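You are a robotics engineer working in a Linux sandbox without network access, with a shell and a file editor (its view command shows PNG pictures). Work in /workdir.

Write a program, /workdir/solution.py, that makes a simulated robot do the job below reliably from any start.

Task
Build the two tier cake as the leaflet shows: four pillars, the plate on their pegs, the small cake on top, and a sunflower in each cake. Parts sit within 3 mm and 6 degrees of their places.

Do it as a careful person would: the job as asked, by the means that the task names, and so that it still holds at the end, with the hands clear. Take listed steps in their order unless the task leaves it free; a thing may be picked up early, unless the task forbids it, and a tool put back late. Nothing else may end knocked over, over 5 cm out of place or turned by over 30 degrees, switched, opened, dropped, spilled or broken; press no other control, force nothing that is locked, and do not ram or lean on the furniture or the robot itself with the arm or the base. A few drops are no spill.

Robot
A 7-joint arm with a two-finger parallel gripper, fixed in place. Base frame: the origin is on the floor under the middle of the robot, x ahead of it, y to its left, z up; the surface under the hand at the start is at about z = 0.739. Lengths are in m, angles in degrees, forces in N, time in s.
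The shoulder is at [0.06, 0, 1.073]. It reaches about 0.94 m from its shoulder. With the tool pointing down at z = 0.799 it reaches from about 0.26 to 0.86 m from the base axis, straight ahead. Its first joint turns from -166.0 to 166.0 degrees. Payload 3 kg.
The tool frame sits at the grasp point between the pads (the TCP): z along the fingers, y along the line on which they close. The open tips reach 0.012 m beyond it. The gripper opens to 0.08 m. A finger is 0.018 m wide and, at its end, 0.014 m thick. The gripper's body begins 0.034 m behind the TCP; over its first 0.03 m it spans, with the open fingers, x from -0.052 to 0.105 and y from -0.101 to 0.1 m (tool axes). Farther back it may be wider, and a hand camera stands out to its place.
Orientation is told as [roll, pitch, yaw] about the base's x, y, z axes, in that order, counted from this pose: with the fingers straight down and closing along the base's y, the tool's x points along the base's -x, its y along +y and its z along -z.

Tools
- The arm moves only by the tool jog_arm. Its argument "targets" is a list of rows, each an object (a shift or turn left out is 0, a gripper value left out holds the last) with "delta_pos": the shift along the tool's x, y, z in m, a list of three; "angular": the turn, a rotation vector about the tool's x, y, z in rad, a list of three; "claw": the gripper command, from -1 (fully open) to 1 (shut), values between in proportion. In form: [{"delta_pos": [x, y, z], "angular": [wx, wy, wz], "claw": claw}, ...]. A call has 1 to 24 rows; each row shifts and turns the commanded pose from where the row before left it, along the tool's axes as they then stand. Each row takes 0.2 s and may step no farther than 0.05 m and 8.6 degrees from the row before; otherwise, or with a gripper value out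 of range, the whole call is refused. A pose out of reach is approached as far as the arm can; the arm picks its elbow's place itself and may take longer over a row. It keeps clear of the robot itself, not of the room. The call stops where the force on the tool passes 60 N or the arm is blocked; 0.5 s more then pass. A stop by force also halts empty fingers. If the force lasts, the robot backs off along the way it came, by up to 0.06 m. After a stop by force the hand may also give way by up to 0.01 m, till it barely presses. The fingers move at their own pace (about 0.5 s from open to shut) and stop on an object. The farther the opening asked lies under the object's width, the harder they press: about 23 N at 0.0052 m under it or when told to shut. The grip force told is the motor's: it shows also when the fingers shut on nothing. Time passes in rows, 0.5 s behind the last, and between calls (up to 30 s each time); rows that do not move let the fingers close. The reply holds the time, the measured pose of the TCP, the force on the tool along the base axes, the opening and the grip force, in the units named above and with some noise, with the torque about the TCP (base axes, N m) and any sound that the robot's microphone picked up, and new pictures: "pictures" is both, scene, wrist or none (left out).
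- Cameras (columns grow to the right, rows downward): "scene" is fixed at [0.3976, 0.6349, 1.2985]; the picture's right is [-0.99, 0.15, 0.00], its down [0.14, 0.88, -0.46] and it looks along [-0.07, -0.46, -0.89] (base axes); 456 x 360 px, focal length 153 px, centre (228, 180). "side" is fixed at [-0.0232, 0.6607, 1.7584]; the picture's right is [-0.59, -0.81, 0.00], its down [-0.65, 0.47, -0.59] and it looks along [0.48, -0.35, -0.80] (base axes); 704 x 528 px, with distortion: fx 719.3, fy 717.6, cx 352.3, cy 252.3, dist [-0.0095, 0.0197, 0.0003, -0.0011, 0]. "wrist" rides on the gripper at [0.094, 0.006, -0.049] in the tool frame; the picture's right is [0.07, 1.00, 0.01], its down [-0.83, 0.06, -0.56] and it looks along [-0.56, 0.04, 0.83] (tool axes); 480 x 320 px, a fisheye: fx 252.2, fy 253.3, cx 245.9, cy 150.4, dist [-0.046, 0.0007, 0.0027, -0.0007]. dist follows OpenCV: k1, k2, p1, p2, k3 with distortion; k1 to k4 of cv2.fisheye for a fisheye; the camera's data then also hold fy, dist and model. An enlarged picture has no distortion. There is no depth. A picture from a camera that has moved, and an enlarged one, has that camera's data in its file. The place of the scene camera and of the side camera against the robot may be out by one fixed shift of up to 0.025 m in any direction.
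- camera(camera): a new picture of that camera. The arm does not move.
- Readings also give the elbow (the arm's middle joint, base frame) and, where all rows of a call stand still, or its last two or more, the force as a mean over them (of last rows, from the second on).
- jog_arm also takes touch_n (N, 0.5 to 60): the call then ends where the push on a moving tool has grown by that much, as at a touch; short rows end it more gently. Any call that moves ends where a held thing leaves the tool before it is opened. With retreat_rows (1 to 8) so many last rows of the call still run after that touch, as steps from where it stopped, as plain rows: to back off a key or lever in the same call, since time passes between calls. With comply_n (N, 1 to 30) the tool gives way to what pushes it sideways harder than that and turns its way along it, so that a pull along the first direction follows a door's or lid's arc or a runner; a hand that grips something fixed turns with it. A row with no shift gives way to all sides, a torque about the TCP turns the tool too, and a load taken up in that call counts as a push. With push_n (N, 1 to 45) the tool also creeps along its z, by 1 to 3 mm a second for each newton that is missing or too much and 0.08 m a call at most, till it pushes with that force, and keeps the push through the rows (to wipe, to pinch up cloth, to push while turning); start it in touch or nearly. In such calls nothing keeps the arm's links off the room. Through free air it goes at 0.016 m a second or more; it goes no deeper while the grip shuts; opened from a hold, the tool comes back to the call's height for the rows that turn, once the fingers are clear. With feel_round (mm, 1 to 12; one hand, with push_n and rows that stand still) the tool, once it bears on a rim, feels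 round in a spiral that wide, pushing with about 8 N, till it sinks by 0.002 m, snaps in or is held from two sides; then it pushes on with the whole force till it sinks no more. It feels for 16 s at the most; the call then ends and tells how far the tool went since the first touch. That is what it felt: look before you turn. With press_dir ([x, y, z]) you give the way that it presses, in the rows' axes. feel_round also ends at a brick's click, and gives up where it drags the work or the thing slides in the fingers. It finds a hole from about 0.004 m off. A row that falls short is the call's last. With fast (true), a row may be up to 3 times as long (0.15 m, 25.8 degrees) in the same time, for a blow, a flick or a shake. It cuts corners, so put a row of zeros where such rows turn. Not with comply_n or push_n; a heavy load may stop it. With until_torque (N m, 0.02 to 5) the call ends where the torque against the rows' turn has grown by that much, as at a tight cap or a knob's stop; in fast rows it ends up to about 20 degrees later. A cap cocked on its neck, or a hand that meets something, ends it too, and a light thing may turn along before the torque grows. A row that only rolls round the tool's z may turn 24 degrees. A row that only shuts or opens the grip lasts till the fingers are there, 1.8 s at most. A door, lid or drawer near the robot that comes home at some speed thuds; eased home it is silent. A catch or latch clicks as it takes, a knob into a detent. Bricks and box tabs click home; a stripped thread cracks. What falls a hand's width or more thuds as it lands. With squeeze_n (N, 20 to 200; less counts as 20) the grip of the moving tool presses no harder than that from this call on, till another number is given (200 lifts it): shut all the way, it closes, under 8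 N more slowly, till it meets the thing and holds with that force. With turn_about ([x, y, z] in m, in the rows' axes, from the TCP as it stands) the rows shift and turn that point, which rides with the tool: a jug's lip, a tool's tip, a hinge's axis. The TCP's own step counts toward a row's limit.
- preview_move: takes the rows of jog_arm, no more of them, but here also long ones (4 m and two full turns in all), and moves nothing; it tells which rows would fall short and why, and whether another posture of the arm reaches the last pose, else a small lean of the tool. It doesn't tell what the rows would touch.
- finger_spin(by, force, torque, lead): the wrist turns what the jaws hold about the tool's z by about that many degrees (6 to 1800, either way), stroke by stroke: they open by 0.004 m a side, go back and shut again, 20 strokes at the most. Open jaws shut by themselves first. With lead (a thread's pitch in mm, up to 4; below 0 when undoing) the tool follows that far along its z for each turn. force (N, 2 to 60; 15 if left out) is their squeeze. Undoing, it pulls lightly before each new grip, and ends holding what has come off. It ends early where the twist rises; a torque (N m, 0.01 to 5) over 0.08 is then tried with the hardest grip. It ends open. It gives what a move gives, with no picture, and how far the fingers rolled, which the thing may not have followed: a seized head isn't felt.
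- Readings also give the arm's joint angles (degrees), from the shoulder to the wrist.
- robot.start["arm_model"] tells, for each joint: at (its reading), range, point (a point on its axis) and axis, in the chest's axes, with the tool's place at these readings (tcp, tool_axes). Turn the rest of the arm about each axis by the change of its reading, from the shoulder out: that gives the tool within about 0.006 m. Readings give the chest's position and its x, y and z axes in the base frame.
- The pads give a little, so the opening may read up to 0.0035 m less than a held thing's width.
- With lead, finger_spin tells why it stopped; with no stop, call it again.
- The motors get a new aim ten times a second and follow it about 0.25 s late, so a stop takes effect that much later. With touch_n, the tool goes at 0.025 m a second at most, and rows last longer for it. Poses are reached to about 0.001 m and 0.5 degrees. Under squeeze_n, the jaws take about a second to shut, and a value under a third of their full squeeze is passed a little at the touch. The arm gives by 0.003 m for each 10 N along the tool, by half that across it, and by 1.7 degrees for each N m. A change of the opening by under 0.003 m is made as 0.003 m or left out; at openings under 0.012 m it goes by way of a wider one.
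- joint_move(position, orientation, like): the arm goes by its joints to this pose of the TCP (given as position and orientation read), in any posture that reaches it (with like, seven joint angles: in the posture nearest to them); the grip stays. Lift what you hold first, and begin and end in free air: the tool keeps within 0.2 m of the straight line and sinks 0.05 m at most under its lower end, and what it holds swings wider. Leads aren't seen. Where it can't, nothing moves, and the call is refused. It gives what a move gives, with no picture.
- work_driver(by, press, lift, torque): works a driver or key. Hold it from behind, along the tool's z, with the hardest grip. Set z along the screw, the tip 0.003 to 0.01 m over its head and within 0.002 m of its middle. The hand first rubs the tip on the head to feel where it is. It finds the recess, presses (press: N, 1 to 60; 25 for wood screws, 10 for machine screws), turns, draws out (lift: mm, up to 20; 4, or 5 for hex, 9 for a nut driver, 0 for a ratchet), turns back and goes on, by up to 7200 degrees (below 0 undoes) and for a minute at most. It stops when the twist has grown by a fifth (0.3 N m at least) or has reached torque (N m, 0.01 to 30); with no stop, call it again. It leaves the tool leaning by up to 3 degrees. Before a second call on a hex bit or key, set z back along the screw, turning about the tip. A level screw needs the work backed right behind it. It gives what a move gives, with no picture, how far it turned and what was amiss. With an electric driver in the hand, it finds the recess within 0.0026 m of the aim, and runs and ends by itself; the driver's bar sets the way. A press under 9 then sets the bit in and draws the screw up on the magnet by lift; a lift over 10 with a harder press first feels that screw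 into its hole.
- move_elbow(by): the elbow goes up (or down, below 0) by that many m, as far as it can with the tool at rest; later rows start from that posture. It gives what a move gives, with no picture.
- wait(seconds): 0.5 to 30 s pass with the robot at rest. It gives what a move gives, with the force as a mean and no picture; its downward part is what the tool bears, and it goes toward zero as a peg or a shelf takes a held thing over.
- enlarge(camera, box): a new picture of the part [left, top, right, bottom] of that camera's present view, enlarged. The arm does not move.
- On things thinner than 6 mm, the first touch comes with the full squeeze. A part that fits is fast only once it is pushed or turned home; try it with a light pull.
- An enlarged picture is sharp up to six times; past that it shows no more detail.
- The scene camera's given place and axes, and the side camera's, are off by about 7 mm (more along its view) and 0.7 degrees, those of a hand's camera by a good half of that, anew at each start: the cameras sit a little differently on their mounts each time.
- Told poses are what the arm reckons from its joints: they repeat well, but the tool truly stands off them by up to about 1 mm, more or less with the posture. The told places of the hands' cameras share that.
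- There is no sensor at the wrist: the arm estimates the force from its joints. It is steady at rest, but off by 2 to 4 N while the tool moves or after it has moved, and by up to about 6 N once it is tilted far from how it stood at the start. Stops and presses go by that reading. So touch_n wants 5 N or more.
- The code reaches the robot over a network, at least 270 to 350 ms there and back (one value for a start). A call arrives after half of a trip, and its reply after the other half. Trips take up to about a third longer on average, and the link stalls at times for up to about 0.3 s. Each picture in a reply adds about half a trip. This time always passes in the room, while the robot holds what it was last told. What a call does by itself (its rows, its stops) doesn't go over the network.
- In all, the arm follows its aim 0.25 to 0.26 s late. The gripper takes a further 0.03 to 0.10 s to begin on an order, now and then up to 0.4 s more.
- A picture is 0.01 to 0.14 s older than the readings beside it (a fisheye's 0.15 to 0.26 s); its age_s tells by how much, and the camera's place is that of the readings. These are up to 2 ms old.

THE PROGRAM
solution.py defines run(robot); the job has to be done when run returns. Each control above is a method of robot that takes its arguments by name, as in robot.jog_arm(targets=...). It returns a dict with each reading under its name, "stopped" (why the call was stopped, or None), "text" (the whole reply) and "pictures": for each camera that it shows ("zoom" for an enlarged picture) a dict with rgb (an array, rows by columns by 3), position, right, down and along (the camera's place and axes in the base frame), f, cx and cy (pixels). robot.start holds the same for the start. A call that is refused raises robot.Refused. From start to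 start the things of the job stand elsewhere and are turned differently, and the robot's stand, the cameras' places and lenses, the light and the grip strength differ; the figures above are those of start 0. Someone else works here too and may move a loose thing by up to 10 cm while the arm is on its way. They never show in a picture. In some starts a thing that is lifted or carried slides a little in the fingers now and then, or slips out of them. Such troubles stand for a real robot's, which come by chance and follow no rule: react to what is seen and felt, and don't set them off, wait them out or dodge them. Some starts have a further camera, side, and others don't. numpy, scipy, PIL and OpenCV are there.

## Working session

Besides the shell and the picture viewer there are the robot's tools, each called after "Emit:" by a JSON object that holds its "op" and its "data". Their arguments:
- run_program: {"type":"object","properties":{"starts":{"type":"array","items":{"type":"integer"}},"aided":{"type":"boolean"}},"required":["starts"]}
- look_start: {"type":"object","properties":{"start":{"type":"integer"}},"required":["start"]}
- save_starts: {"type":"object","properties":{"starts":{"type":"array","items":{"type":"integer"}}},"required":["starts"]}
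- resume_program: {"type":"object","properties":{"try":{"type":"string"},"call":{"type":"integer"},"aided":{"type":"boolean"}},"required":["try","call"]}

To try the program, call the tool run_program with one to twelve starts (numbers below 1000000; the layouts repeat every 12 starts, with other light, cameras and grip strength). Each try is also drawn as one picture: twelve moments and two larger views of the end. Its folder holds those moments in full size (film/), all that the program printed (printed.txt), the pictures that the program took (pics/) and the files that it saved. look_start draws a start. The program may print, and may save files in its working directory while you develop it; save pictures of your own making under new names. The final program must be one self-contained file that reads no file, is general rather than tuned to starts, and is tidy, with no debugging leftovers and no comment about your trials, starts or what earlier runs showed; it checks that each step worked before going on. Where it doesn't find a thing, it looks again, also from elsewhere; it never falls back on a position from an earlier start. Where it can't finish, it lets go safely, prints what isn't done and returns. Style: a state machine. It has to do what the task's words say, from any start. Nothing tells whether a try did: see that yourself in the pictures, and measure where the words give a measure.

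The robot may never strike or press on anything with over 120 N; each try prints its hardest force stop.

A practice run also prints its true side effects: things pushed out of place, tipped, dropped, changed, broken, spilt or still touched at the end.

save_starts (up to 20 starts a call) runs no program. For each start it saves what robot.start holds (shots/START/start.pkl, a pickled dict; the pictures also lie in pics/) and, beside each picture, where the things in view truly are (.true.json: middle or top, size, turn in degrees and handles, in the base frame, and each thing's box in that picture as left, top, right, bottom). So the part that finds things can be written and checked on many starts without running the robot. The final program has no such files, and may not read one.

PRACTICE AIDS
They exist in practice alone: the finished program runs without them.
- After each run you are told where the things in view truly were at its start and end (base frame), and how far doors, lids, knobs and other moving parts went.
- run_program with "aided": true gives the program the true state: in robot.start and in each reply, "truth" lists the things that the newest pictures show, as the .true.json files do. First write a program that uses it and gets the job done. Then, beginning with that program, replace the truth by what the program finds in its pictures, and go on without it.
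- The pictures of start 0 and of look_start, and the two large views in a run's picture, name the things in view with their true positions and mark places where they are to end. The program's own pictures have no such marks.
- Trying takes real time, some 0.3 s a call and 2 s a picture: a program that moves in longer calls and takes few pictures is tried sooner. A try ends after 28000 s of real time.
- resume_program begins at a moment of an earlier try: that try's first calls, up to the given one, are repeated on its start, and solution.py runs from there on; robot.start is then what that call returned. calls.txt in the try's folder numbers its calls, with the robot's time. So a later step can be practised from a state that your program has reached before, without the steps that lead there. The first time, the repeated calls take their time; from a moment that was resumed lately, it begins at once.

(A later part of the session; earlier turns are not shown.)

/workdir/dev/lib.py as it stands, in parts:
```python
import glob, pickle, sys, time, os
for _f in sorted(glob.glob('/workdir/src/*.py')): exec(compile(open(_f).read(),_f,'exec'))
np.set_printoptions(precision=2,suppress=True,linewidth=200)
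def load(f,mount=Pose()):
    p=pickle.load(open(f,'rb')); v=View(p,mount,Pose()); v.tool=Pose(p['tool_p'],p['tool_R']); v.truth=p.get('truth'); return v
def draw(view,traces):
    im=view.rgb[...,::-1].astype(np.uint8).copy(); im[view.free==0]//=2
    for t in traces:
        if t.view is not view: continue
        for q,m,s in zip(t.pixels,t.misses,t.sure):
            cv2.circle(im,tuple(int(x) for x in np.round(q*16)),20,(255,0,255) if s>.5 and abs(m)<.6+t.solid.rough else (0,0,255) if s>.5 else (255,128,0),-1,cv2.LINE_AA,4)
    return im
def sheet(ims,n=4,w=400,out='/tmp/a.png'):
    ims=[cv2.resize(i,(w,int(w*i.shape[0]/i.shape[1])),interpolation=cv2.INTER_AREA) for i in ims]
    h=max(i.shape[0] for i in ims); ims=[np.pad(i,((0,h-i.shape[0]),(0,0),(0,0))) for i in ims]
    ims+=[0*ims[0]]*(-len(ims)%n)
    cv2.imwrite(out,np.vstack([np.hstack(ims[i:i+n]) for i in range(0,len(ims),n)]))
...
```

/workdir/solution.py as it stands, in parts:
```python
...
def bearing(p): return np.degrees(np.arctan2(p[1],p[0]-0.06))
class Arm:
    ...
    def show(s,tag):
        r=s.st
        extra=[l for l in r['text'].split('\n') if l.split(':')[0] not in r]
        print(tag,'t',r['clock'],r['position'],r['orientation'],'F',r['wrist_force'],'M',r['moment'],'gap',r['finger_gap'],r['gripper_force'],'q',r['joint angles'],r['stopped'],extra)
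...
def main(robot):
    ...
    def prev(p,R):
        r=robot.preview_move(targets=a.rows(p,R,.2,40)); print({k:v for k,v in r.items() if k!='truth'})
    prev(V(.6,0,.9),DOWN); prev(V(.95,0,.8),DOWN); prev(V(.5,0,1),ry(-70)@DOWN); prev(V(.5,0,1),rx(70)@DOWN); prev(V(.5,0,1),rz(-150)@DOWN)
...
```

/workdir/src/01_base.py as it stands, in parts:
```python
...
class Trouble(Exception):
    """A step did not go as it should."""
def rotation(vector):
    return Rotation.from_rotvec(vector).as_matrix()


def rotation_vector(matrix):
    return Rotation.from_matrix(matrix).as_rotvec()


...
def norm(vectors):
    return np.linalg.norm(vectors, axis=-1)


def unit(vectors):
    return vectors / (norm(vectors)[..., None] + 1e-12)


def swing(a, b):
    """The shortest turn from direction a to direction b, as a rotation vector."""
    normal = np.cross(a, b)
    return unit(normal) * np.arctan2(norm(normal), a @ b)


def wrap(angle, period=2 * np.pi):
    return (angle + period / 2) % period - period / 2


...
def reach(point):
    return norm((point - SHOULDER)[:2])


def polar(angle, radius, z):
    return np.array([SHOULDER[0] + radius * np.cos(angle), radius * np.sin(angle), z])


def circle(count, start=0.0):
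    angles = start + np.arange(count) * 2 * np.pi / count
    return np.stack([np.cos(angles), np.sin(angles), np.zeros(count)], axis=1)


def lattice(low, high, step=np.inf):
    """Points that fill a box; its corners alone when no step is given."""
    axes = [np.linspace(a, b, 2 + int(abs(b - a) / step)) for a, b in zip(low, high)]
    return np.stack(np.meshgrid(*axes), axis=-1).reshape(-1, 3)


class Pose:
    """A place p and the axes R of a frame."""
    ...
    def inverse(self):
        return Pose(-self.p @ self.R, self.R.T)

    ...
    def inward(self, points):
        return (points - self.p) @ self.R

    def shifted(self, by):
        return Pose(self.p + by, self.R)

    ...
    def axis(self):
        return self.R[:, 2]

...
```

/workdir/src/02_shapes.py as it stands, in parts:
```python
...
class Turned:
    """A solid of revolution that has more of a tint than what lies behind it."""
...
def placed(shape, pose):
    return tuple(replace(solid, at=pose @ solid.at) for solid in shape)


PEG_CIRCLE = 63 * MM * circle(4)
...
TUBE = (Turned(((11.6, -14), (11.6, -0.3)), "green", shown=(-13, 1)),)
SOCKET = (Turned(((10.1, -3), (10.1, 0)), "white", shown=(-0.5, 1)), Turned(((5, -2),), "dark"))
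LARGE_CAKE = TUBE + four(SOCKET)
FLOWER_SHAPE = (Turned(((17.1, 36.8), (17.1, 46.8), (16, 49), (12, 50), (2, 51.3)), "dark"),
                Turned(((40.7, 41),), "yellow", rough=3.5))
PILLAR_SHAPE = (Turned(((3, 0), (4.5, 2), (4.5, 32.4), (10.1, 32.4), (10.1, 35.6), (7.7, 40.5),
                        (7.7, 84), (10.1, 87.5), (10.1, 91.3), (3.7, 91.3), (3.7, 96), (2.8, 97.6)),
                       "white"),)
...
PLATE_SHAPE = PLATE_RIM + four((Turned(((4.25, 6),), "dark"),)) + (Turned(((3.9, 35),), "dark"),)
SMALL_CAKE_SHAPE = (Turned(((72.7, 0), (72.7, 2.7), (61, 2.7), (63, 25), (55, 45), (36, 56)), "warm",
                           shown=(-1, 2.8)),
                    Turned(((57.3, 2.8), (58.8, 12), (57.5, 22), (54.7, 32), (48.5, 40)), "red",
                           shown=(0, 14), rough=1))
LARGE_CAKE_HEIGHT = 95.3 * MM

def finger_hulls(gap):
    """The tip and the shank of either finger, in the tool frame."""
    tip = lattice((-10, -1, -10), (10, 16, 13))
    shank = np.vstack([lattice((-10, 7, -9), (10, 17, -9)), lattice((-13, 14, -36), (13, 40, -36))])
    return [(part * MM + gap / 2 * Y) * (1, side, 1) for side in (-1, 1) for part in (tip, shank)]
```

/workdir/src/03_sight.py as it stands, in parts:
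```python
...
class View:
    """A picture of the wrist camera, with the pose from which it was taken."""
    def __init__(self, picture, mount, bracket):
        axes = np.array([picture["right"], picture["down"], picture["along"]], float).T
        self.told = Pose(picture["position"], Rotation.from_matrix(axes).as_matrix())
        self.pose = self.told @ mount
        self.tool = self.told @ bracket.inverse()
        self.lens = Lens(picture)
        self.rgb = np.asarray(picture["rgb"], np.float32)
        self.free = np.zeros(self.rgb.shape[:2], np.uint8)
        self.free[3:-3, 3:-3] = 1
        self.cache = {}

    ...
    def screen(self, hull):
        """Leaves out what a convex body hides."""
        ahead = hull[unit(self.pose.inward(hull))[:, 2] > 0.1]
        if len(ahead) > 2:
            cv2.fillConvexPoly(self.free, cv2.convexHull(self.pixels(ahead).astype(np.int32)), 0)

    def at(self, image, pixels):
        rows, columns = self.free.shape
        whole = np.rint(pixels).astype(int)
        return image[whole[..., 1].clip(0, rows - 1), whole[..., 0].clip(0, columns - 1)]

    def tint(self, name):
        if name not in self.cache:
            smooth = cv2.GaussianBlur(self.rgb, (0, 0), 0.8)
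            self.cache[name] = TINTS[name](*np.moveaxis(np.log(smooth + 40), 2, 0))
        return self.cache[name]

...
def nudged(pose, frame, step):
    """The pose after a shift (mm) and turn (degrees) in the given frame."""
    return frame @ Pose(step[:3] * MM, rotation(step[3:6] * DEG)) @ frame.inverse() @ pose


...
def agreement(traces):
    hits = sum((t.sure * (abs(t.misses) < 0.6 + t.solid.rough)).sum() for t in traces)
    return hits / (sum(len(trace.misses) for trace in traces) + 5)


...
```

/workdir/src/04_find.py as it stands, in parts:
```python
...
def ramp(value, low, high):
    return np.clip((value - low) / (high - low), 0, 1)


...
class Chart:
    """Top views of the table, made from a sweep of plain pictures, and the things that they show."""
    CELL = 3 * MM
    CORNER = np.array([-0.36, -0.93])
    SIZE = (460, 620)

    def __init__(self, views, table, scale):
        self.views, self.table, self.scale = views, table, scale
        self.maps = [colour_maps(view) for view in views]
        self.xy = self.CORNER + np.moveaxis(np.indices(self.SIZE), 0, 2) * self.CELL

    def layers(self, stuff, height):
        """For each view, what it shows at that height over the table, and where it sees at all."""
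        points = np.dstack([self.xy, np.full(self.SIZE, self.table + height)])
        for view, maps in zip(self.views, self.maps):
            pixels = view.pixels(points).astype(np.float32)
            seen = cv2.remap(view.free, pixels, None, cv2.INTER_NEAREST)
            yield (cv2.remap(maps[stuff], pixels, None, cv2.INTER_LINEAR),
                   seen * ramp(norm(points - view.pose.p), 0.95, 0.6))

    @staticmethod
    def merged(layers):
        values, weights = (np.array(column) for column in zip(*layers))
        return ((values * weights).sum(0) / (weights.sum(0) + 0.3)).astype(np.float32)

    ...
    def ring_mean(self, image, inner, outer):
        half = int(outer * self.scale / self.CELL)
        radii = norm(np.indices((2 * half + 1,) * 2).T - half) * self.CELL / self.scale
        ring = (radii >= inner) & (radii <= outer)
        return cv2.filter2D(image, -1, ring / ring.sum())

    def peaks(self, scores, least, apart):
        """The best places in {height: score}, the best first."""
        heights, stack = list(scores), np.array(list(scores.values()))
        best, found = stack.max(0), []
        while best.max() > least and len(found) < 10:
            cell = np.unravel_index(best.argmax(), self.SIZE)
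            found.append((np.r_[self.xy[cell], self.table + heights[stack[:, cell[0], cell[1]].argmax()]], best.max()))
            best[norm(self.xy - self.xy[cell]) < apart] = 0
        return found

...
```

View /tmp/a.png

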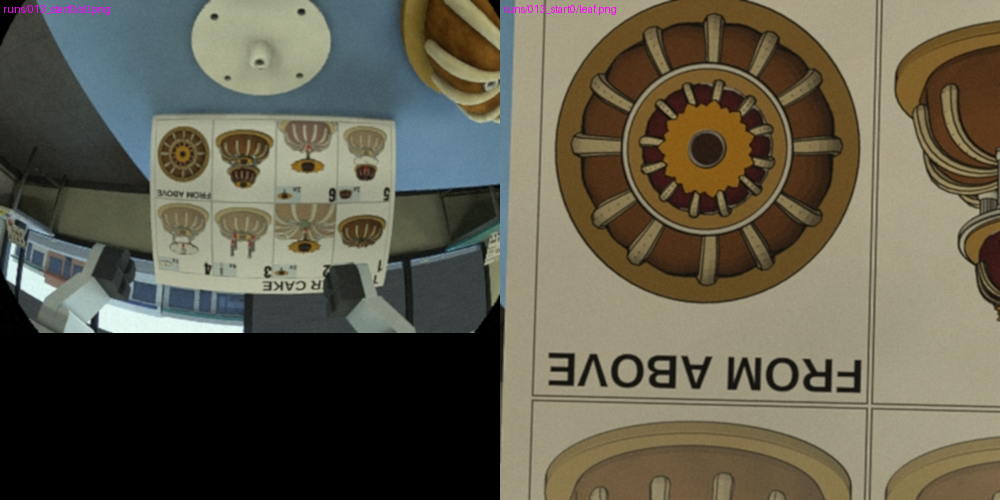

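```bash
cd /workdir && df -h . | tail -1 && cat > src/05_arm.py <<'E'
# ---------------------------------------------------------------------------------- arm and eye

def stance(pose):
    """A tool pose as bearing, reach, height, lean (two values) and twist of the wrist."""
    attitude = yaw(-bearing(pose.p)) @ pose.R @ FINGERS_DOWN
    lean = swing(UP, attitude[:, 2])
    twist = Pose(R=rotation(-lean) @ attitude).heading
    return np.r_[bearing(pose.p), reach(pose.p), pose.p[2], lean[:2], wrap(twist - 45 * DEG) + 45 * DEG]


def from_stance(angle, radius, z, lean_x=0.0, lean_y=0.0, twist=0.0):
    return Pose(polar(angle, radius, z),
                yaw(angle) @ rotation([lean_x, lean_y, 0]) @ yaw(twist) @ FINGERS_DOWN)


def stretch(pose):
    """How far the wrist is from the shoulder; the arm is straight at 0.719 m."""
    shoulder = pose.inward(SHOULDER)
    return np.hypot(shoulder[2] + 0.207, norm(shoulder[:2]) - 0.088)


def route(start, goal, height):
    """Poses, one a row, that lead up to a height, round the robot and down to the goal."""
    first, last = stance(start), stance(goal)
    raised = [np.r_[end[:2], max(height, end[2]), end[3:]] for end in (first, last)]
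    for corner, end in zip(raised, (start, goal)):
        corner[1] -= max(0, stretch(from_stance(*corner)) - max(0.7, stretch(end)))
    stances = [first]
    for a, b in zip([first, *raised], [*raised, last]):
        change = b - a
        length = np.hypot(change[0] * max(a[1], b[1]), norm(change[1:3]))
        lean = max(norm(a[3:5]), norm(b[3:5]))
        turn = abs(change[0] + change[5]) + norm(change[3:5]) + abs(change[0]) * lean
        count = int(np.ceil(max(length / 0.045, turn / (8.4 * DEG)) - 1e-6))
        stances += list(np.linspace(a, b, count + 1)[1:])
    eased = ndimage.uniform_filter1d(np.array(stances + [last] * 2), 3, axis=0, mode="nearest")
    return [from_stance(*one) for one in eased]


def line(start, goal, step):
    turn = rotation_vector(start.R.T @ goal.R)
    count = int(max(norm(goal.p - start.p) / step, norm(turn) / (5 * DEG))) + 1
    return [Pose(start.p + share * (goal.p - start.p), start.R @ rotation(share * turn))
            for share in np.arange(1, count + 1) / count]


class Arm:
    ROW_TIME = 0.2

    def __init__(self, robot):
        self.robot = robot
        self.note(robot.start)

    def note(self, reply):
        turned = Rotation.from_euler("xyz", reply["orientation"], degrees=True).as_matrix()
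        self.pose = Pose(reply["position"], turned @ FINGERS_DOWN)
        self.force = np.array(reply["wrist_force"], float)
        self.gap, self.squeeze = reply["finger_gap"], reply["gripper_force"]
        return reply.get("stopped")

    def rows(self, path):
        steps = [a.inverse() @ b for a, b in zip([self.pose] + path, path)]
        return [{"delta_pos": step.p.tolist(), "angular": rotation_vector(step.R).tolist()}
                for step in steps]

    def can_follow(self, path):
        thinned = path[::-(len(path) // 24 + 1)][::-1]
        try:
            return "fall short" not in self.robot.preview_move(targets=self.rows(thinned))["text"]
        except self.robot.Refused:
            return False

    def follow(self, path, **options):
        """Moves through the poses; returns why it was stopped, if it was."""
        rows = self.rows(path)
        for first in range(0, len(rows), 24):
            stopped = self.note(self.robot.jog_arm(targets=rows[first:first + 24], **options))
            if stopped:
                return stopped
        return None

    def slide(self, goal, speed, **options):
        return self.follow(line(self.pose, goal, speed * self.ROW_TIME), **options)

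    def settle(self, goal):
        """Corrects what the arm lacks of a nearby pose."""
        for _ in range(3):
            off = self.pose.inverse() @ goal
            if norm(off.p) < 0.25 * MM and norm(rotation_vector(off.R)) < 0.15 * DEG:
                break
            stopped = self.follow(line(self.pose, goal, 8 * MM) + [goal] * 2)
            if stopped:
                return stopped
        return None

    def rest(self):
        self.note(self.robot.wait(seconds=0.5))

    def set_gap(self, gap):
        rows = [{"claw": float(np.clip(1 - gap / 0.04, -1, 1))}] + [{"delta_pos": [0, 0, 0]}] * 2
        self.note(self.robot.jog_arm(targets=rows, squeeze_n=20))


class Eye:
    """The wrist camera."""

    def __init__(self, robot, arm):
        self.robot, self.arm = robot, arm
        view = View(robot.camera(camera="wrist")["pictures"]["wrist"], Pose(), Pose())
        self.lens = view.lens
        self.bracket = arm.pose.inverse() @ view.told   # where the camera is said to sit on the tool
        self.mount = Pose()                             # how it truly sits against that

    def pixels(self, tool, points):
        return self.lens.pixels((tool @ self.bracket @ self.mount).inward(points))

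    def look(self, points=None, margin=0.0):
        """A picture, enlarged to the given points and a margin (m) round them where they allow it."""
        box = None
        if points is not None:
            around = points[:, None] + margin * np.vstack([np.eye(3), -np.eye(3)])
            pixels = self.pixels(self.arm.pose, around.reshape(-1, 3)).clip(0, self.lens.size)
            side = max(int(np.ptp(pixels, axis=0).max()), 80)
            if side < self.lens.size[1]:
                corner = np.clip((pixels.min(0) + pixels.max(0) - side) // 2, 0, self.lens.size - side)
                box = [int(value) for value in (*corner, *(corner + side))]
        if box:
            picture = self.robot.enlarge(camera="wrist", box=box)["pictures"]["zoom"]
        else:
            picture = self.robot.camera(camera="wrist")["pictures"]["wrist"]
        view = View(picture, self.mount, self.bracket)
        for hull in finger_hulls(self.arm.gap):
            view.screen(view.tool.outward(hull))
        return view


E
cat > src/06_plan.py <<'E'
# ------------------------------------------------------------------------------ parts and grips

@dataclass(frozen=True, eq=False)
class Kind:
    """A kind of part and how to hold it; sizes are nominal."""
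    name: str
    shape: tuple
    height: float
    width: float          # where it is held
    pinch: float          # how far under that width the jaws are sent
    slack: float          # how much wider they open
    tips: float           # how high the finger tips stand on the part
    aside: float = 0.0    # how far from its axis the grip is
    leans: tuple = (0,)   # by how many degrees the hand may lean against its axis
    turns: int = 0        # in how many ways round it fits; 0 for any

    def hull(self, pose, scale):
        return pose.outward(np.vstack([solid.hull() for solid in self.shape]) * scale)


FLOWER = Kind("sunflower", FLOWER_SHAPE, 51.3 * MM, 34 * MM, 4.0 * MM, 12 * MM, 42.5 * MM,
              leans=(0, 12, 22, 30, 37, 44, 52, 60, 68))
PILLAR = Kind("pillar", PILLAR_SHAPE, 97.6 * MM, 20 * MM, 5.0 * MM, 14 * MM, 77 * MM,
              leans=(0, 20, 40, 55, 70, 90))
PLATE = Kind("plate", PLATE_SHAPE, 37.5 * MM, 20.5 * MM, 6.0 * MM, 16 * MM, 17 * MM,
             leans=(0, 12, 22), turns=4)
SMALL_CAKE = Kind("small cake", SMALL_CAKE_SHAPE, 56 * MM, 48 * MM, 3.8 * MM, 8.3 * MM, 23 * MM,
                  aside=35 * MM, turns=12)


@dataclass(frozen=True, eq=False)
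class Step:
    """A step of the leaflet."""
    name: str
    kind: Kind
    seat: np.ndarray   # where the part's foot belongs, from the top of the large cake's tube
    depth: float       # how far it slides into or onto what takes it


STEPS = (
    Step("sunflower in the large cake", FLOWER, -33 * MM * UP, 33 * MM),
    *(Step(f"pillar {k + 1}", PILLAR, PEG_CIRCLE[k] - 32.4 * MM * UP, 33 * MM) for k in (0, 1, 3, 2)),
    Step("plate on the pillars", PLATE, 58.9 * MM * UP, 6.5 * MM),
    Step("small cake on the plate", SMALL_CAKE, 64.9 * MM * UP, 31.5 * MM),
    Step("sunflower in the small cake", FLOWER, 85 * MM * UP, 36 * MM),
)
POST_TOP = 96.4 * MM

HAND = np.vstack([lattice((-52, -101, -100), (38, 101, -34), 15),
                  lattice((38, -25, -85), (115, 35, -34), 15),
                  lattice((-50, -50, -290), (50, 50, -100), 30)]) * MM


def grips(kind, part, scale, table):
    """The tool poses that hold a part, each with how far the hand leans against its axis."""
    if part.tilt > 70 * DEG:
        uphill = part.R.T @ UP
        headings = np.arctan2(uphill[1], uphill[0]) + np.array([0, np.pi])
    else:
        headings = np.arange(0, 360, 15) * DEG
    for lean in np.unique(np.outer(kind.leans, (-1, 1))) * DEG:
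        attitude = rotation(lean * Y) @ FINGERS_DOWN
        if kind is PILLAR:
            grasp = (kind.tips * scale + 12 * MM) * UP
        else:
            corner = np.array([9 * np.sign(-lean), 0, 12]) * MM
            along = corner * (min(1, abs(lean) / (40 * DEG)), 0, 1)
            grasp = np.array([-(attitude @ along)[0], 0, kind.tips * scale - (attitude @ corner)[2]])
        for heading in headings:
            for aside in {kind.aside, -kind.aside}:
                tool = part @ Pose(R=yaw(heading)) @ Pose(grasp + aside * scale * Y, attitude)
                lowest = tool.outward(np.vstack(finger_hulls(kind.width)))[:, 2].min()
                yield tool.shifted(max(0, table + 1 * MM - lowest) * UP), abs(lean)


def strain(tool):
    """How awkward a tool pose is for the arm."""
    _, _, _, lean_x, lean_y, twist = stance(tool)
    if stretch(tool) > 0.7185 or abs(twist - 45 * DEG) > 150 * DEG:
        return np.inf
    return (6 * ramp(stretch(tool), 0.69, 0.7185) ** 2 + 0.2 * abs(twist) + lean_x ** 2 + 0.5 * lean_y ** 2
            + ramp(abs(twist - 45 * DEG), 135 * DEG, 150 * DEG))


class Terrain:
    """How high things stand over each cell of a chart."""
    MARGINS = (0.0, 0.009, 0.018, 0.03)

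    def __init__(self, chart, hulls):
        self.chart = chart
        heights = chart.fixtures.copy()
        for hull in hulls:
            for z in np.linspace(hull[:, 2].min(), hull[:, 2].max(), 6)[:-1]:
                mask = np.zeros(chart.SIZE, np.uint8)
                cv2.fillConvexPoly(mask, cv2.convexHull(chart.cells(hull[hull[:, 2] >= z])[:, ::-1]), 1)
                heights[mask > 0] = np.maximum(heights[mask > 0], z + np.ptp(hull[:, 2]) / 5)
        self.grown = [ndimage.maximum_filter(heights, 1 + 2 * round(margin / chart.CELL))
                      for margin in self.MARGINS]

    def room(self, points):
        """About how far the points keep from everything, up to the widest margin."""
        cells = tuple(self.chart.cells(points).T)
        over = [points[:, 2] - heights[cells] for heights in self.grown]
        return min(self.MARGINS[-1], *(np.maximum(gap, margin).min()
                                       for gap, margin in zip(over, (-np.inf, *self.MARGINS))))

    def crowding(self, tool, gap):
        hand = self.room(tool.outward(HAND))
        fingers = self.room(tool.outward(np.vstack(finger_hulls(gap))))
        return 10 * (1 - hand / self.MARGINS[-1]) ** 2 + 3 * ramp(fingers, 0, -0.03)


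E
cat > src/07_job.py <<'E'
# -------------------------------------------------------------------------------- state machine

class Job:
    """Each state is a method that returns the next state; a Trouble leads to RECOVER."""
    TRIES = 8          # troubles allowed for one step
    GOOD = 0.5         # the least quality of a fit that is believed

    def __init__(self, robot):
        self.robot = robot
        self.arm = Arm(robot)
        self.eye = Eye(robot, self.arm)
        self.table, self.scale = 0.739, 1.0
        self.cake = None      # the top of the large cake's tube, with x toward a socket
        self.chart = None
        self.spots = {}       # kind -> rough poses of the loose parts
        self.built = {}       # step -> the part's pose on the large cake
        self.part = None      # the pose of the part to be picked
        self.held = None      # the pose of the held part in the tool frame
        self.turn = 0.0       # how far round its seat the held part goes down
        self.troubles = 0

    def run(self):
        state = self.survey
        while state:
            try:
                state = state()
            except (Trouble, self.robot.Refused) as trouble:
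                print(f"{state.__name__}: {trouble}")
                self.troubles += 1
                state = self.recover if self.troubles <= self.TRIES else self.give_up

    @property
    def step(self):
        return next((step for step in STEPS if step not in self.built), None)

    @property
    def kind(self):
        return self.step.kind

    # ----- states

    def survey(self):
        """SURVEY: looks round until the large cake shows."""
        views, start = [], bearing(self.arm.pose.p)
        for turn in (0, 28, 56, -28, 84, -56, 112, -84):
            self.travel(from_stance(start + turn * DEG, 0.38, self.table + 0.38))
            views.append(self.eye.look())
            self.chart = Chart(views, self.table, self.scale)
            for spot in self.chart.large_cakes() if len(views) > 2 else ():
                if self.find_large_cake(spot):
                    return self.calibrate
        raise Trouble("the large cake is not in sight")

    def calibrate(self):
        """CALIBRATE: views the sockets from many sides, for the cake's pose and the camera's own."""
        views = []
        for twist, roll, pitch, height in ((0, 0, 0, 0.2), (-75, 0, 0, 0.11), (0, 24, 0, 0.12),
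                                           (0, 0, 24, 0.13), (0, -24, 0, 0.12), (90, 0, 0, 0.1),
                                           (170, 0, 0, 0.11), (80, 0, 0, 0.2)):
            attitude = yaw(bearing(self.cake.p) + twist * DEG) @ rotation(np.array([roll, pitch, 0]) * DEG)
            self.travel(Pose(self.cake.p + attitude @ (0.02, 0, height), attitude @ FINGERS_DOWN))
            self.arm.rest()
            views.append(self.eye.look(self.cake.outward(0.08 * circle(12)), 0.005))
            found, self.scale, self.eye.mount = calibrate(views, self.cake, self.scale, self.eye.mount)
            self.cake = found.pose
        if found.quality < self.GOOD:
            self.cake, self.scale, self.eye.mount = None, 1.0, Pose()
            raise Trouble("the views of the large cake do not agree")
        outward = bearing(self.cake.p)
        self.cake = Pose(self.cake.p, yaw(outward + wrap(self.cake.heading - outward, np.pi / 2)))
        self.table = self.cake.p[2] - LARGE_CAKE_HEIGHT * self.scale
        return self.sweep

    def sweep(self):
        """SWEEP: charts the table and the loose parts; from elsewhere after each trouble."""
        radius, count = ((0.38, 6), (0.38, 6), (0.48, 7), (0.32, 8))[self.troubles % 4]
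        turns = bearing(self.cake.p) + (np.arange(count) - (count - 1) / 2) * 22 * DEG
        if bearing(self.arm.pose.p) > bearing(self.cake.p) + 10 * DEG:
            turns = turns[::-1]
        views = []
        for turn in turns.clip(-150 * DEG, 150 * DEG):
            self.travel(from_stance(turn, radius, self.table + 0.38))
            views.append(self.eye.look())
        self.chart = Chart(views, self.table, self.scale)
        self.spots = dict(zip((FLOWER, PILLAR, PLATE, SMALL_CAKE), self.chart.loose_parts(self.cake.p)))
        return self.find

    def find(self):
        """FIND: looks at the next likely spot from two sides."""
        spots = self.spots[self.kind]
        while spots:
            self.part = self.inspect(spots.pop(0))
            if self.part:
                return self.pick
        raise Trouble(f"no {self.kind.name} is in sight")

    def pick(self):
        """PICK: looks once more from just above the part, grips it and lifts it clear."""
        kind, arm = self.kind, self.arm
        grip = self.choose_grip()
        arm.set_gap(self.opening)
        self.travel(self.before(grip))
        view = self.eye.look(kind.hull(self.part, self.scale), 0.008)
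        found = fit(kind.shape, self.scale, [self.part], [view], [1.5, 1.5, 0.3, 0.5, 0.5, 1], 6)
        if found.quality < self.GOOD or norm(found.pose.p - self.part.p) > 5 * MM:
            raise Trouble(f"the {kind.name} is no longer where it was")
        grip = found.pose @ self.part.inverse() @ grip
        self.part = found.pose
        self.expect(arm.slide(grip, 0.025, touch_n=9) or arm.settle(grip))
        arm.set_gap(kind.width * self.scale - kind.pinch)
        self.held = arm.pose.inverse() @ self.part
        self.check_grip()
        self.expect(arm.slide(arm.pose.shifted(0.05 * UP), 0.03))
        return self.carry

    def carry(self):
        """CARRY: brings the part over its seat, and sees that the cake is still there."""
        self.check_grip()
        self.turn = self.choose_turn()
        self.check_cake(self.seated(self.step.depth * self.scale + 0.04))
        self.travel(self.seated(self.step.depth * self.scale + 0.04))
        self.check_grip()
        return self.insert

    def insert(self):
        """INSERT: lowers the part slowly until it bears on its seat."""
        arm = self.arm
        self.expect(arm.settle(self.seated(self.step.depth * self.scale + 4 * MM)))
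        self.check_grip()
        self.expect(arm.settle(self.seated(self.step.depth * self.scale + 2 * MM)))
        goal, beyond = self.seated(), 3 * MM
        if self.kind is SMALL_CAKE:
            goal.p[2], beyond = max(goal.p[2], self.cake.p[2] + POST_TOP * self.scale + 14 * MM), 0
        arm.slide(goal.shifted(-beyond * UP), 0.005, touch_n=7)
        if arm.pose.p[2] - goal.p[2] > 2.5 * MM:
            raise Trouble(f"the {self.kind.name} stops {(arm.pose.p[2] - goal.p[2]) / MM:.0f} mm short")
        return self.release

    def release(self):
        """RELEASE: opens and draws the hand back."""
        self.arm.set_gap(self.opening)
        self.held = None
        self.expect(self.arm.slide(self.before(self.arm.pose), 0.04))
        return self.verify

    def verify(self):
        """VERIFY: measures the part in its seat."""
        step, seat = self.step, self.seat()
        views = []
        for rise in (0.0, 0.1):
            self.travel(self.arm.pose.shifted(rise * UP))
            views.append(self.eye.look(step.kind.hull(seat, self.scale), 0.008))
        found = fit(step.kind.shape, self.scale, [seat], views, [2, 2, 5, 3, 3, 3], 8)
        if found.quality < self.GOOD or norm(found.pose.p - seat.p) > 2.8 * MM or found.pose.tilt > 5.5 * DEG:
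            raise Trouble(f"the {step.kind.name} does not sit in its place")
        self.built[step] = self.cake.inverse() @ found.pose
        self.troubles = 0
        print(f"done: {step.name}")
        return self.find if self.step else self.finish

    def finish(self):
        self.travel(from_stance(bearing(self.cake.p), 0.36, self.table + 0.42))

    def recover(self):
        return self.give_up

    def give_up(self):
        print("not done:", ", ".join(step.name for step in STEPS if step not in self.built))

    # ----- seeing

    def find_large_cake(self, spot):
        top = np.r_[spot[:2], self.table + LARGE_CAKE_HEIGHT]
        self.travel(from_stance(bearing(top), reach(top) + 0.04, top[2] + 0.2))
        view = self.eye.look(top + 0.11 * circle(12))
        tube = fit(TUBE, 1.0, [Pose(top)], [view], [50, 50, 0.1, 0.1, 0.1, 0.1], 45).pose.p
        guesses = [Pose(tube + share * (tube - view.pose.p), yaw(angle * DEG))
                   for share in (-0.08, -0.04, 0, 0.04, 0.08) for angle in range(0, 90, 3)]
        found = fit(LARGE_CAKE, 1.0, guesses, [view], [20, 20, 20, 0.1, 0.1, 5], 3)
        self.cake = found.pose if found.quality > self.GOOD else None
        return self.cake

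    def inspect(self, spot):
        """The pose of the loose part near a rough one, or None."""
        kind, views = self.kind, []
        middle = spot.outward(0.5 * kind.height * self.scale * UP)
        for side in (-1, 1) if bearing(self.arm.pose.p) < bearing(middle) else (1, -1):
            radius = np.clip(reach(middle) - 0.08, 0.36, 0.7)
            self.travel(from_stance(bearing(middle) + side * 0.1 / radius, radius, self.table + 0.23))
            views.append(self.eye.look(kind.hull(spot, self.scale), 0.025))
        guesses, pivot = [spot], Pose(middle)
        if kind is FLOWER:
            pivot = Pose(spot.outward(43 * MM * self.scale * UP))
            guesses += [nudged(spot, pivot, np.r_[0, 0, 0, 47 * way]) for way in circle(24)]
        elif kind is PLATE:
            guesses = [spot @ Pose(R=yaw(angle * DEG)) for angle in range(0, 90, 2)]
        found = fit(kind.shape, self.scale, guesses, views, [20, 20, 20, 5, 5, 5], 22, pivot)
        if found.quality < self.GOOD:
            return None
        return turned_to_ribs(found.pose, self.scale, views) if kind is SMALL_CAKE else found.pose

    def check_grip(self):
        """Feels that the part is still held, and measures how it sits in the fingers."""
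        kind, arm = self.kind, self.arm
        view = self.eye.look(kind.hull(arm.pose @ self.held, self.scale), 0.006)
        found = fit(kind.shape, self.scale, [view.tool @ self.held], [view], [1, 1.5, 1.5, 2, 3, 2], 5, view.tool)
        if found.quality < self.GOOD:
            raise Trouble(f"the {kind.name} is not in the hand")
        self.held = view.tool.inverse() @ found.pose

    def landmarks(self):
        """The outlines that show on top of what is built so far."""
        shapes = {step: placed(step.kind.shape, Pose(pose.p / self.scale, pose.R))
                  for step, pose in self.built.items()}
        tiers = [shape for step, shape in shapes.items() if step.kind in (PLATE, SMALL_CAKE)]
        if tiers:
            return tiers[-1]
        return sum((shapes.get(step) or placed(SOCKET if step.kind is PILLAR else TUBE,
                                               Pose(step.seat * (1, 1, 0))) for step in STEPS[:5]), ())

    def check_cake(self, near):
        """Looks past the held part at the cake, from a tool pose as near the given one as will do."""
        shape = self.landmarks()
        points = self.cake.outward(np.vstack([solid.hull() for solid in shape]) * self.scale)
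        held = self.kind.hull(self.held, self.scale)
        free = np.zeros(self.eye.lens.size[::-1], np.uint8)
        free[5:230, 20:-20] = 1
        cv2.fillConvexPoly(free, cv2.convexHull(self.eye.pixels(Pose(), held).astype(np.int32)), 0)

        def merit(shift):
            tool = near.shifted(shift)
            if stretch(tool) > 0.69 or reach(tool.p) < 0.33 or reach(tool.p) > reach(near.p) + 0.05 or strain(tool) == np.inf:
                return -np.inf
            pixels = self.eye.pixels(tool, points).astype(int).clip(0, self.eye.lens.size - 1)
            return min(free[pixels[:, 1], pixels[:, 0]].mean(), 0.55) - norm(shift)

        self.travel(near.shifted(max(lattice((-0.2, -0.2, 0), (0.2, 0.2, 0.15), 0.051), key=merit)))
        view = self.eye.look(points, 0.005)
        view.screen(view.tool.outward(held))
        found = fit(shape, self.scale, [self.cake], [view], [5, 5, 0.1, 0.1, 0.1, 2], 8)
        if found.quality < 0.4 or norm(found.pose.p - self.cake.p) > 2 * MM:
            raise Trouble("the large cake is no longer where it was")

    # ----- planning and moving

    @property
    def opening(self):
        return self.kind.width * self.scale + self.kind.slack

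    def seat(self, turn=None):
        return self.cake @ Pose(self.step.seat * self.scale, yaw(self.turn if turn is None else turn))

    def seated(self, above=0.0):
        """The tool pose that holds the part so far above its seat."""
        return (self.seat() @ self.held.inverse()).shifted(above * UP)

    @staticmethod
    def before(tool):
        """Where the hand stands before it reaches in, and after it has let go."""
        return tool.shifted(0.07 * unit(UP - tool.axis))

    def terrain(self):
        hulls = [kind.hull(spot, self.scale) for kind, spots in self.spots.items() for spot in spots]
        if self.cake:
            hulls += [self.cake.outward(LARGE_CAKE_BODY.hull() * self.scale)]
            hulls += [step.kind.hull(self.cake @ pose, self.scale) for step, pose in self.built.items()]
        return Terrain(self.chart, hulls)

    def turns(self, held, terrain):
        """The ways round in which a part held so can be seated, as (cost, turn), the best first."""
        options = []
        for turn in np.linspace(0, 2 * np.pi, self.kind.turns or 24, endpoint=False):
            tool = self.seat(turn) @ held.inverse()
            options.append((strain(tool) + terrain.crowding(tool, self.opening), turn))
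        return sorted(options)

    def choose_grip(self):
        terrain = self.terrain()
        options = [(strain(tool) + terrain.crowding(tool, self.opening) + 3 * lean ** 2 + lean, tool)
                   for tool, lean in grips(self.kind, self.part, self.scale, self.table)]
        options = [(cost + self.turns(tool.inverse() @ self.part, terrain)[0][0], tool)
                   for cost, tool in sorted(options, key=lambda option: option[0])[:16]]
        for cost, tool in sorted(options, key=lambda option: option[0]):
            if cost < np.inf and self.arm.can_follow(self.path(self.before(tool)) + [tool]):
                return tool
        raise Trouble(f"the {self.kind.name} is out of reach")

    def choose_turn(self):
        for cost, turn in self.turns(self.held, self.terrain()):
            tool = self.seat(turn) @ self.held.inverse()
            if cost < np.inf and self.arm.can_follow(self.path(tool.shifted(0.07 * UP)) + [tool]):
                return turn
        raise Trouble(f"the {self.kind.name} cannot be seated as it is held")

    def path(self, goal):
        """The lowest route to the goal on which the hand and its load keep clear."""
        start = self.arm.pose
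        if self.chart is None:
            return route(start, goal, goal.p[2])
        points = [HAND, *finger_hulls(self.arm.gap)]
        points = np.vstack(points + ([self.kind.hull(self.held, self.scale)] if self.held else []))
        terrain = self.terrain()
        wanted = min(0.025, terrain.room(start.outward(points)), terrain.room(goal.outward(points)))
        for height in (0, *np.arange(max(start.p[2], goal.p[2]), self.table + 0.42, 0.025)):
            path = route(start, goal, height)
            if terrain.room(np.vstack([pose.outward(points) for pose in path])) > wanted - 2 * MM:
                break
        return path

    def travel(self, goal):
        off = self.arm.pose.inverse() @ goal
        if norm(off.p) > 4 * MM or norm(rotation_vector(off.R)) > 1.5 * DEG:
            self.expect(self.arm.follow(self.path(goal)))

    @staticmethod
    def expect(stopped):
        if stopped:
            raise Trouble(f"the arm was stopped: {stopped}")


def run(robot):
    Job(robot).run()
E
python - <<'E'
s=open('src/02_shapes.py').read()
s=s.replace("LARGE_CAKE_HEIGHT =",'''LARGE_CAKE_BODY = Turned(((138, -95), (122, -76), (118, -56), (112, -37), (100, -18), (75, 0)), "warm")
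LARGE_CAKE_HEIGHT =''')
open('src/02_shapes.py','w').write(s)
s=open('src/03_sight.py').read()
s+='''def turned_to_ribs(pose, scale, views):
    """The small cake's pose, turned so that its x axis points along one of its twelve icing ribs."""
    ring, wave = circle(180), 0j
    for view in views:
        for radius, z in ((30, 55), (38, 53), (46, 48)):
            points = pose.outward((radius * ring + z * UP) * MM * scale)
            icing = view.at(view.tint("white"), view.pixels(points))
            wave += ((icing - icing.mean()) * (ring[:, 0] + 1j * ring[:, 1]) ** 12).sum()
    return pose @ Pose(R=yaw(np.angle(wave) / 12))


'''
open('src/03_sight.py','w').write(s)
s=open('src/04_find.py').read()
s=s.replace('''* self.CELL

    def layers''','''* self.CELL
        self.fixtures = np.full(self.SIZE, table)   # how high the blocks and the leaflet stand

    def cells(self, points):
        cells = np.rint((points[:, :2] - self.CORNER) / self.CELL).astype(np.int32)
        return cells.clip(0, np.array(self.SIZE, np.int32) - 1)

    def within(self, point, radius):
        return norm(self.xy - point[:2]) < radius

    def layers''')
i=s.index("    def peaks")
s=s[:i]+'''    def peaks(self, scores, least, apart, most):
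        """The best places in {height: score}, the best first."""
        heights, stack = list(scores), np.array(list(scores.values()))
        best, found = stack.max(0) * self.within(SHOULDER, 0.96), []
        while best.max() > least and len(found) < most:
            row, column = np.unravel_index(best.argmax(), self.SIZE)
            found.append(np.r_[self.xy[row, column], self.table + heights[stack[:, row, column].argmax()]])
            best[self.within(found[-1], apart)] = 0
        return found

    def blobs(self, stuff, heights, ring, around):
        levels = {height: self.level(stuff, height) for height in heights}
        return {height: self.ring_mean(level, *ring) - self.ring_mean(level, *around)
                for height, level in levels.items()}

    def large_cakes(self):
        return self.peaks(self.blobs("sponge", [0.05], (0, 0.125), (0.15, 0.17)), 0.25, 0.2, 1)

    def small_cakes(self):
        scores = self.blobs("velvet", [0.03, 0.06], (0, 0.056), (0.062, 0.075))
        return [Pose(point - 0.03 * UP) for point in self.peaks(scores, 0.06, 0.1, 2)]

    def flowers(self, allowed):
        scores = self.blobs("petal", [0.03, 0.042, 0.08], (0.018, 0.04), (0.046, 0.06))
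        scores = {height: score * allowed for height, score in scores.items()}
        points = self.peaks(scores, 0.1, 0.07, 3)
        return [Pose(point - 0.042 * UP) for point in sorted(points[:2], key=reach) + points[2:]]

    def plates(self):
        layers = []
        for white, seen in self.layers("white", 0.005):
            steps = []
            for way in circle(24)[:, :2] * self.scale / self.CELL:
                inside, rim, outside = (np.roll(white, np.rint(-way * radius).astype(int), (0, 1))
                                        for radius in (0.045, 0.072, 0.085))
                steps.append(ramp(np.minimum(inside, rim) - outside, 0.03, 0.2))
            layers.append((np.mean(steps, axis=0), ndimage.minimum_filter(seen, 40)))
        return [Pose(point) for point in self.peaks({0: self.merged(layers)}, 0.5, 0.1, 2)]

    def pillars(self, allowed):
        levels = [self.level("stick", height * self.scale) for height in (0.05, 0.07, 0.09)]
        score = np.min([self.ring_mean(level, 0, 0.007) for level in levels], axis=0)
        score = (score - self.ring_mean(score, 0.016, 0.024)) * allowed
        return [Pose(point) for point in self.peaks({0.006: score}, 0.25, 0.035, 6)]

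    def loose_parts(self, cake):
        """Rough poses of the flowers, pillars, plate and small cake; also charts the fixtures."""
        plates, small_cakes = self.plates(), self.small_cakes()
        known = self.within(cake, 0.145 * self.scale)
        for part in plates[:1] + small_cakes[:1]:
            known |= self.within(part.p, 0.085 * self.scale)
        covered = ndimage.grey_closing(self.level("paper", 0.0) > 0.5, 9) & ~known
        core = ndimage.distance_transform_edt(covered) * self.CELL > 0.085
        leaflet = covered & (ndimage.distance_transform_edt(~core) * self.CELL < 0.125) & core.any()
        allowed = ~known & ~leaflet
        flowers = self.flowers(allowed)
        for part in flowers:
            known |= self.within(part.p, 0.05)
        blocks = ndimage.grey_opening((self.level("wood", 0.04) > 0.5) & ~known, 3)
        slope = 3 * ndimage.distance_transform_edt(leaflet) * self.CELL
        self.fixtures = self.table + np.maximum(np.minimum(slope, 0.27), 0.045 * blocks)
        return flowers, self.pillars(allowed), plates, small_cakes


'''
open('src/04_find.py','w').write(s)
E
cat > dev/hooks.py <<'E'


# ======================= DEV HOOKS =======================
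import pickle as _pk, time as _time, traceback as _tb
np.set_printoptions(precision=2,suppress=True,linewidth=250)
_LOG=[]; _CLK=[0.]; _TRUTH={}
def _say(*a): _LOG.append('%6.1f '%_CLK[0]+' '.join(str(x) for x in a))
_print=print
def print(*a): _say('PRINT',*a)
class _Rec:
    def __init__(s,r): s.r=r; s.start=r.start; s.Refused=r.Refused; s.tape=[('start',None,s.strip(r.start))]; s.truth(r.start)
    def strip(s,r): return dict(r,pictures={k:{a:b for a,b in p.items() if a!='rgb'} for k,p in r.get('pictures',{}).items()})
    def truth(s,r):
        for t in r.get('truth') or []:
            L=_TRUTH.setdefault(t['name'],[]); c=np.array(t['centre'])
            if not any(norm(c-x)<.0016 for x in L):
                L.append(c)
                if _CLK[0]>0: _say('    true',t['name'],t['centre'],'yaw',t['yaw'],'tilt',t['tilt'],t['foot_top_z'])
    def __getattr__(s,n):
        def call(**k):
            r=getattr(s.r,n)(**k); s.tape.append((n,k,s.strip(r))); _CLK[0]=r.get('clock',_CLK[0])
            if 'position' in r:
                extra=[l for l in r['text'].split('\n') if l.split(':')[0] not in('clock','position','orientation','wrist_force','moment','finger_gap','gripper_force','joint angles','elbow','chest position','chest axes')]
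                _say(' #%d'%(len(s.tape)-1),n[:4],len(k.get('targets',[])),{a:b for a,b in k.items() if a!='targets'} or '',r['position'],r['orientation'],'F',r['wrist_force'],'gap',r['finger_gap'],r['gripper_force'],r['stopped'] or '',extra or '')
            elif n=='preview_move' and 'short' in r['text']: _say('  preview',r['text'][:200])
            s.truth(r); return r
        return call
def _report(F):
    d={}
    for t in F.traces: d.setdefault(t.solid.profile[0][0],[]).append(t)
    return f"q {F.quality:.2f} p {F.pose.p*1e3} tilt {swing(UP,F.pose.axis)[:2]/DEG} hd {F.pose.heading/DEG:.1f} "+' '.join(f"{k}:{agreement(v):.2f}/{sum(len(t.sure) for t in v)}" for k,v in d.items())
_fit=fit; _NF=[0]; _ONFIT=[]
def fit(shape,scale,guesses,views,*a,**k):
    import sys
    F=_fit(shape,scale,guesses,views,*a,**k); _NF[0]+=1; who=sys._getframe(1).f_code.co_name
    _say('  fit%d'%_NF[0],who,_report(F),'moved',(F.pose.p-guesses[0].p)*1e3)
    for f in _ONFIT: f(_NF[0],who,F,(shape,scale,guesses,views)+a,k)
    return F
def _wrap(name):
    f=getattr(Job,name)
    def g(s,*a,**k):
        if name!='check_grip':
            _say('STATE',name,s.step and s.step.name,'call',len(s.robot.tape)-1)
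            if name in('find','carry','insert','release','pick','verify','recover'):
                d={k:v for k,v in s.__dict__.items() if k not in('robot','arm','eye','chart','spots','built')}
                _SNAP[len(s.robot.tape)-1]=(name,_flat(d),_flat({k.name:v for k,v in s.spots.items()}),_flat({STEPS.index(k):v for k,v in s.built.items()}),_flat(s.eye.mount),_flat(s.eye.bracket),s.chart and s.chart.fixtures)
        r=f(s,*a,**k)
        if name=='calibrate': _say('  CAL',s.cake.p*1e3,s.cake.heading/DEG,'S %.4f'%s.scale,'table %.4f'%s.table,s.eye.mount.p*1e3,rotation_vector(s.eye.mount.R)/DEG)
        if name=='check_grip' and s.held: _say('  held',s.held.p*1e3,'axis',s.held.axis[:2]/DEG,'tcp in part',s.held.inverse().p*1e3/s.scale)
        if name=='verify' and s.built: p=list(s.built.values())[-1]; _say('  BUILT',list(s.built)[-1].name,p.p*1e3/s.scale,'tilt %.1f'%(p.tilt/DEG),'hd %.1f'%(p.heading/DEG))
        return r
    g.__name__=name; setattr(Job,name,g)
_SNAP={}
def _flat(x): return ('P',x.p,x.R) if isinstance(x,Pose) else {k:_flat(v) for k,v in x.items()} if isinstance(x,dict) else [_flat(v) for v in x] if isinstance(x,list) else x
def _full(x): return Pose(x[1],x[2]) if isinstance(x,tuple) and len(x)==3 and isinstance(x[0],str) else {k:_full(v) for k,v in x.items()} if isinstance(x,dict) else [_full(v) for v in x] if isinstance(x,list) else x
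for _n,_f in list(vars(Job).items()):
    if _n=='check_grip' or (callable(_f) and (_f.__doc__ or '').split(':')[0].isupper()): _wrap(_n)
def _resume(rec,folder,call):
    name,d,spots,built,mount,bracket,fix=_pk.load(open(f'/workdir/runs/{folder}/snap.pkl','rb'))[call] if isinstance(folder,str) else _pk.loads(folder)
    if 'position' not in rec.start: rec.start=rec.wait(seconds=.5)
    j=Job(rec); j.__dict__.update(_full(d)); j.spots={k:_full(spots[k.name]) for k in(FLOWER,PILLAR,PLATE,SMALL_CAKE)}
    j.built={STEPS[k]:_full(v) for k,v in built.items()}; j.eye.mount=_full(mount); j.eye.bracket=_full(bracket)
    j.chart=Chart([],j.table,j.scale); j.chart.fixtures=fix; j.survey=getattr(j,name); return j
_START=Job
def run(robot):
    rec=_Rec(robot)
    try: _START(rec).run()
    except StopIteration: pass
    except Exception: _say('CRASH',_tb.format_exc())
    finally:
        if not hasattr(robot,'offline_tape'):
            _pk.dump(rec.tape,open('tape.pkl','wb')); _pk.dump(_SNAP,open('snap.pkl','wb')); open('log.txt','w').write('\n'.join(_LOG)+'\n')
E
cat > dev/replay.py <<'E'
"""replay(folder, onfit, code=None): runs a try's program again on its recorded replies"""
import pickle, glob, cv2, sys, types, numpy as np
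class Tape:
    offline_tape=True
    class Refused(Exception): pass
    def __init__(s,D):
        s.t=pickle.load(open(D+'/tape.pkl','rb')); s.i=0; s.start=s.t[0][2]
        s.files=[f for f in sorted(glob.glob(D+'/pics/*.png')) if '/000_' not in f]; s.k=0; s.last=s.start
    def __getattr__(s,n):
        def call(**k):
            pic=n in('camera','enlarge')
            if s.i+1>=len(s.t): raise StopIteration
            if not pic and s.t[s.i+1][0]!=n: return s.last if n!='preview_move' else {'text':''}
            s.i+=1
            while pic and s.t[s.i][0] not in('camera','enlarge'):
                s.i+=1
                if s.i>=len(s.t): raise StopIteration
            r=s.t[s.i][2]
            if 'position' in r: s.last=r
            r=dict(r,pictures={a:dict(p) for a,p in r['pictures'].items()})
            for p in r['pictures'].values(): p['rgb']=cv2.imread(s.files[s.k])[...,::-1]; s.k+=1
            return r
        return call
def current(): return ''.join(open(f).read() for f in sorted(glob.glob('/workdir/src/*.py')))+open('/workdir/dev/hooks.py').read()
def module(code):
    m=types.ModuleType('sol'); sys.modules['sol']=m; exec(compile(code,'sol','exec'),m.__dict__); return m
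def replay(D,onfit=None,code=None,prep=None):
    m=module(code or open(D+'/solution.py').read())
    if onfit: m._ONFIT.append(onfit)
    if prep: prep(m)
    m.run(Tape(D)); return m
E
cat > tools/show.py <<'E'
# show.py run:fit,fit,... run:fit ...  -> /tmp/a.png
import sys; sys.path.insert(0,'/workdir/dev'); exec(open('/workdir/dev/lib.py').read())
from replay import *
ims=[]
for a in sys.argv[1:]:
    D,ns=a.split(':'); ns=[int(n) for n in ns.split(',')]
    def on(n,who,F,args,k):
        if n in ns:
            for v in args[3]: im=draw(v,F.traces); cv2.putText(im,f'{D} {n} {who} {F.quality:.2f}',(5,20),0,.6,(0,255,0),2); ims.append(im)
        if n>=max(ns): raise StopIteration
    replay('/workdir/runs/'+D,on)
sheet(ims,min(4,len(ims)),380)
E
cat > mk <<'E'
#!/bin/bash
cd /workdir; cat src/*.py dev/hooks.py "$@" > solution.py; python -c "import solution"
E
chmod +x mk; ./mk
```

```text
/dev/vda        252G  1.8G   80G   3% /
```

Emit:
{"op": "run_program", "data": {"starts": [2], "aided": true}}

```text
start 2: the program ran to its end; ended at 142 s after 80 calls; force stops 0; side effects: none; picture: runs/014_start2/film.png
truly, at the start (base frame, m): large lemon ring cake middle [0.326, 0.396, 0.785], turned -67.0 degrees; white cake pillar middle [0.163, 0.547, 0.792], turned 34.0 degrees; white cake pillar middle [0.21, 0.573, 0.792], turned -147.0 degrees; white cake pillar middle [0.256, 0.6, 0.792], turned -168.0 degrees; white cake pillar middle [0.303, 0.626, 0.792], turned 162.0 degrees; sunflower pick middle [-0.034, 0.696, 0.762], turned 100.0 degrees; white separator plate middle [0.664, 0.132, 0.755], turned -113.0 degrees; red velvet top tier middle [0.47, 0.007, 0.793], turned -146.0 degrees; sunflower pick middle [0.07, 0.779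, 0.762], turned 13.0 degrees; flower block middle [0.095, 0.652, 0.755], turned -52.0 degrees; pillar block middle [0.233, 0.587, 0.755], turned -60.0 degrees
truly, at the end (base frame, m): large lemon ring cake middle [0.326, 0.396, 0.785], turned -67.0 degrees; white cake pillar middle [0.163, 0.547, 0.792], turned 34.0 degrees; white cake pillar middle [0.21, 0.573, 0.792], turned -147.0 degrees; white cake pillar middle [0.256, 0.6, 0.792], turned -168.0 degrees; white cake pillar middle [0.303, 0.626, 0.792], turned 162.0 degrees; sunflower pick middle [0.316, 0.381, 0.825], turned 33.0 degrees; white separator plate middle [0.664, 0.132, 0.755], turned -113.0 degrees; red velvet top tier middle [0.47, 0.007, 0.793], turned -146.0 degrees; sunflower pick middle [0.07, 0.779, 0.762], turned 13.0 degrees; pillar block middle [0.233, 0.587, 0.755], turned -60.0 degrees; leaflet middle [0.716, 0.464, 0.867], turned -51.0 degrees; flower block middle [0.095, 0.652, 0.755], turned -52.0 degrees
```

```bash
cd /workdir && D=$(ls -d runs/* | tail -1); ls $D; grep -v ' #[0-9]' $D/log.txt | cut -c1-230 | tail -60
```

```text
calls.txt
film
film.png
pics
printed.txt
solution.pygrep: runs/014_start2/log.txt: No such file or directory
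```

```bash
cd /workdir && D=$(ls -d runs/* | tail -1); cat $D/printed.txt | head; tail -12 $D/calls.txt | cut -c1-200; ls $D/pics | tail -4; sed -i "s/if not hasattr(robot,'offline_tape')/if not hasattr(type(robot),'offline_tape')/" dev/hooks.py; ./mk
```

```text
69 119.9 s jog_arm
70 120.3 s enlarge
71 121.9 s jog_arm
72 123.3 s jog_arm
73 124.7 s jog_arm
74 130.4 s jog_arm
75 134.3 s jog_arm
76 136.0 s jog_arm
77 138.7 s jog_arm
78 139.1 s enlarge
79 141.3 s jog_arm
80 141.7 s enlarge
097_zoom.json
097_zoom.png
099_zoom.json
099_zoom.png
```

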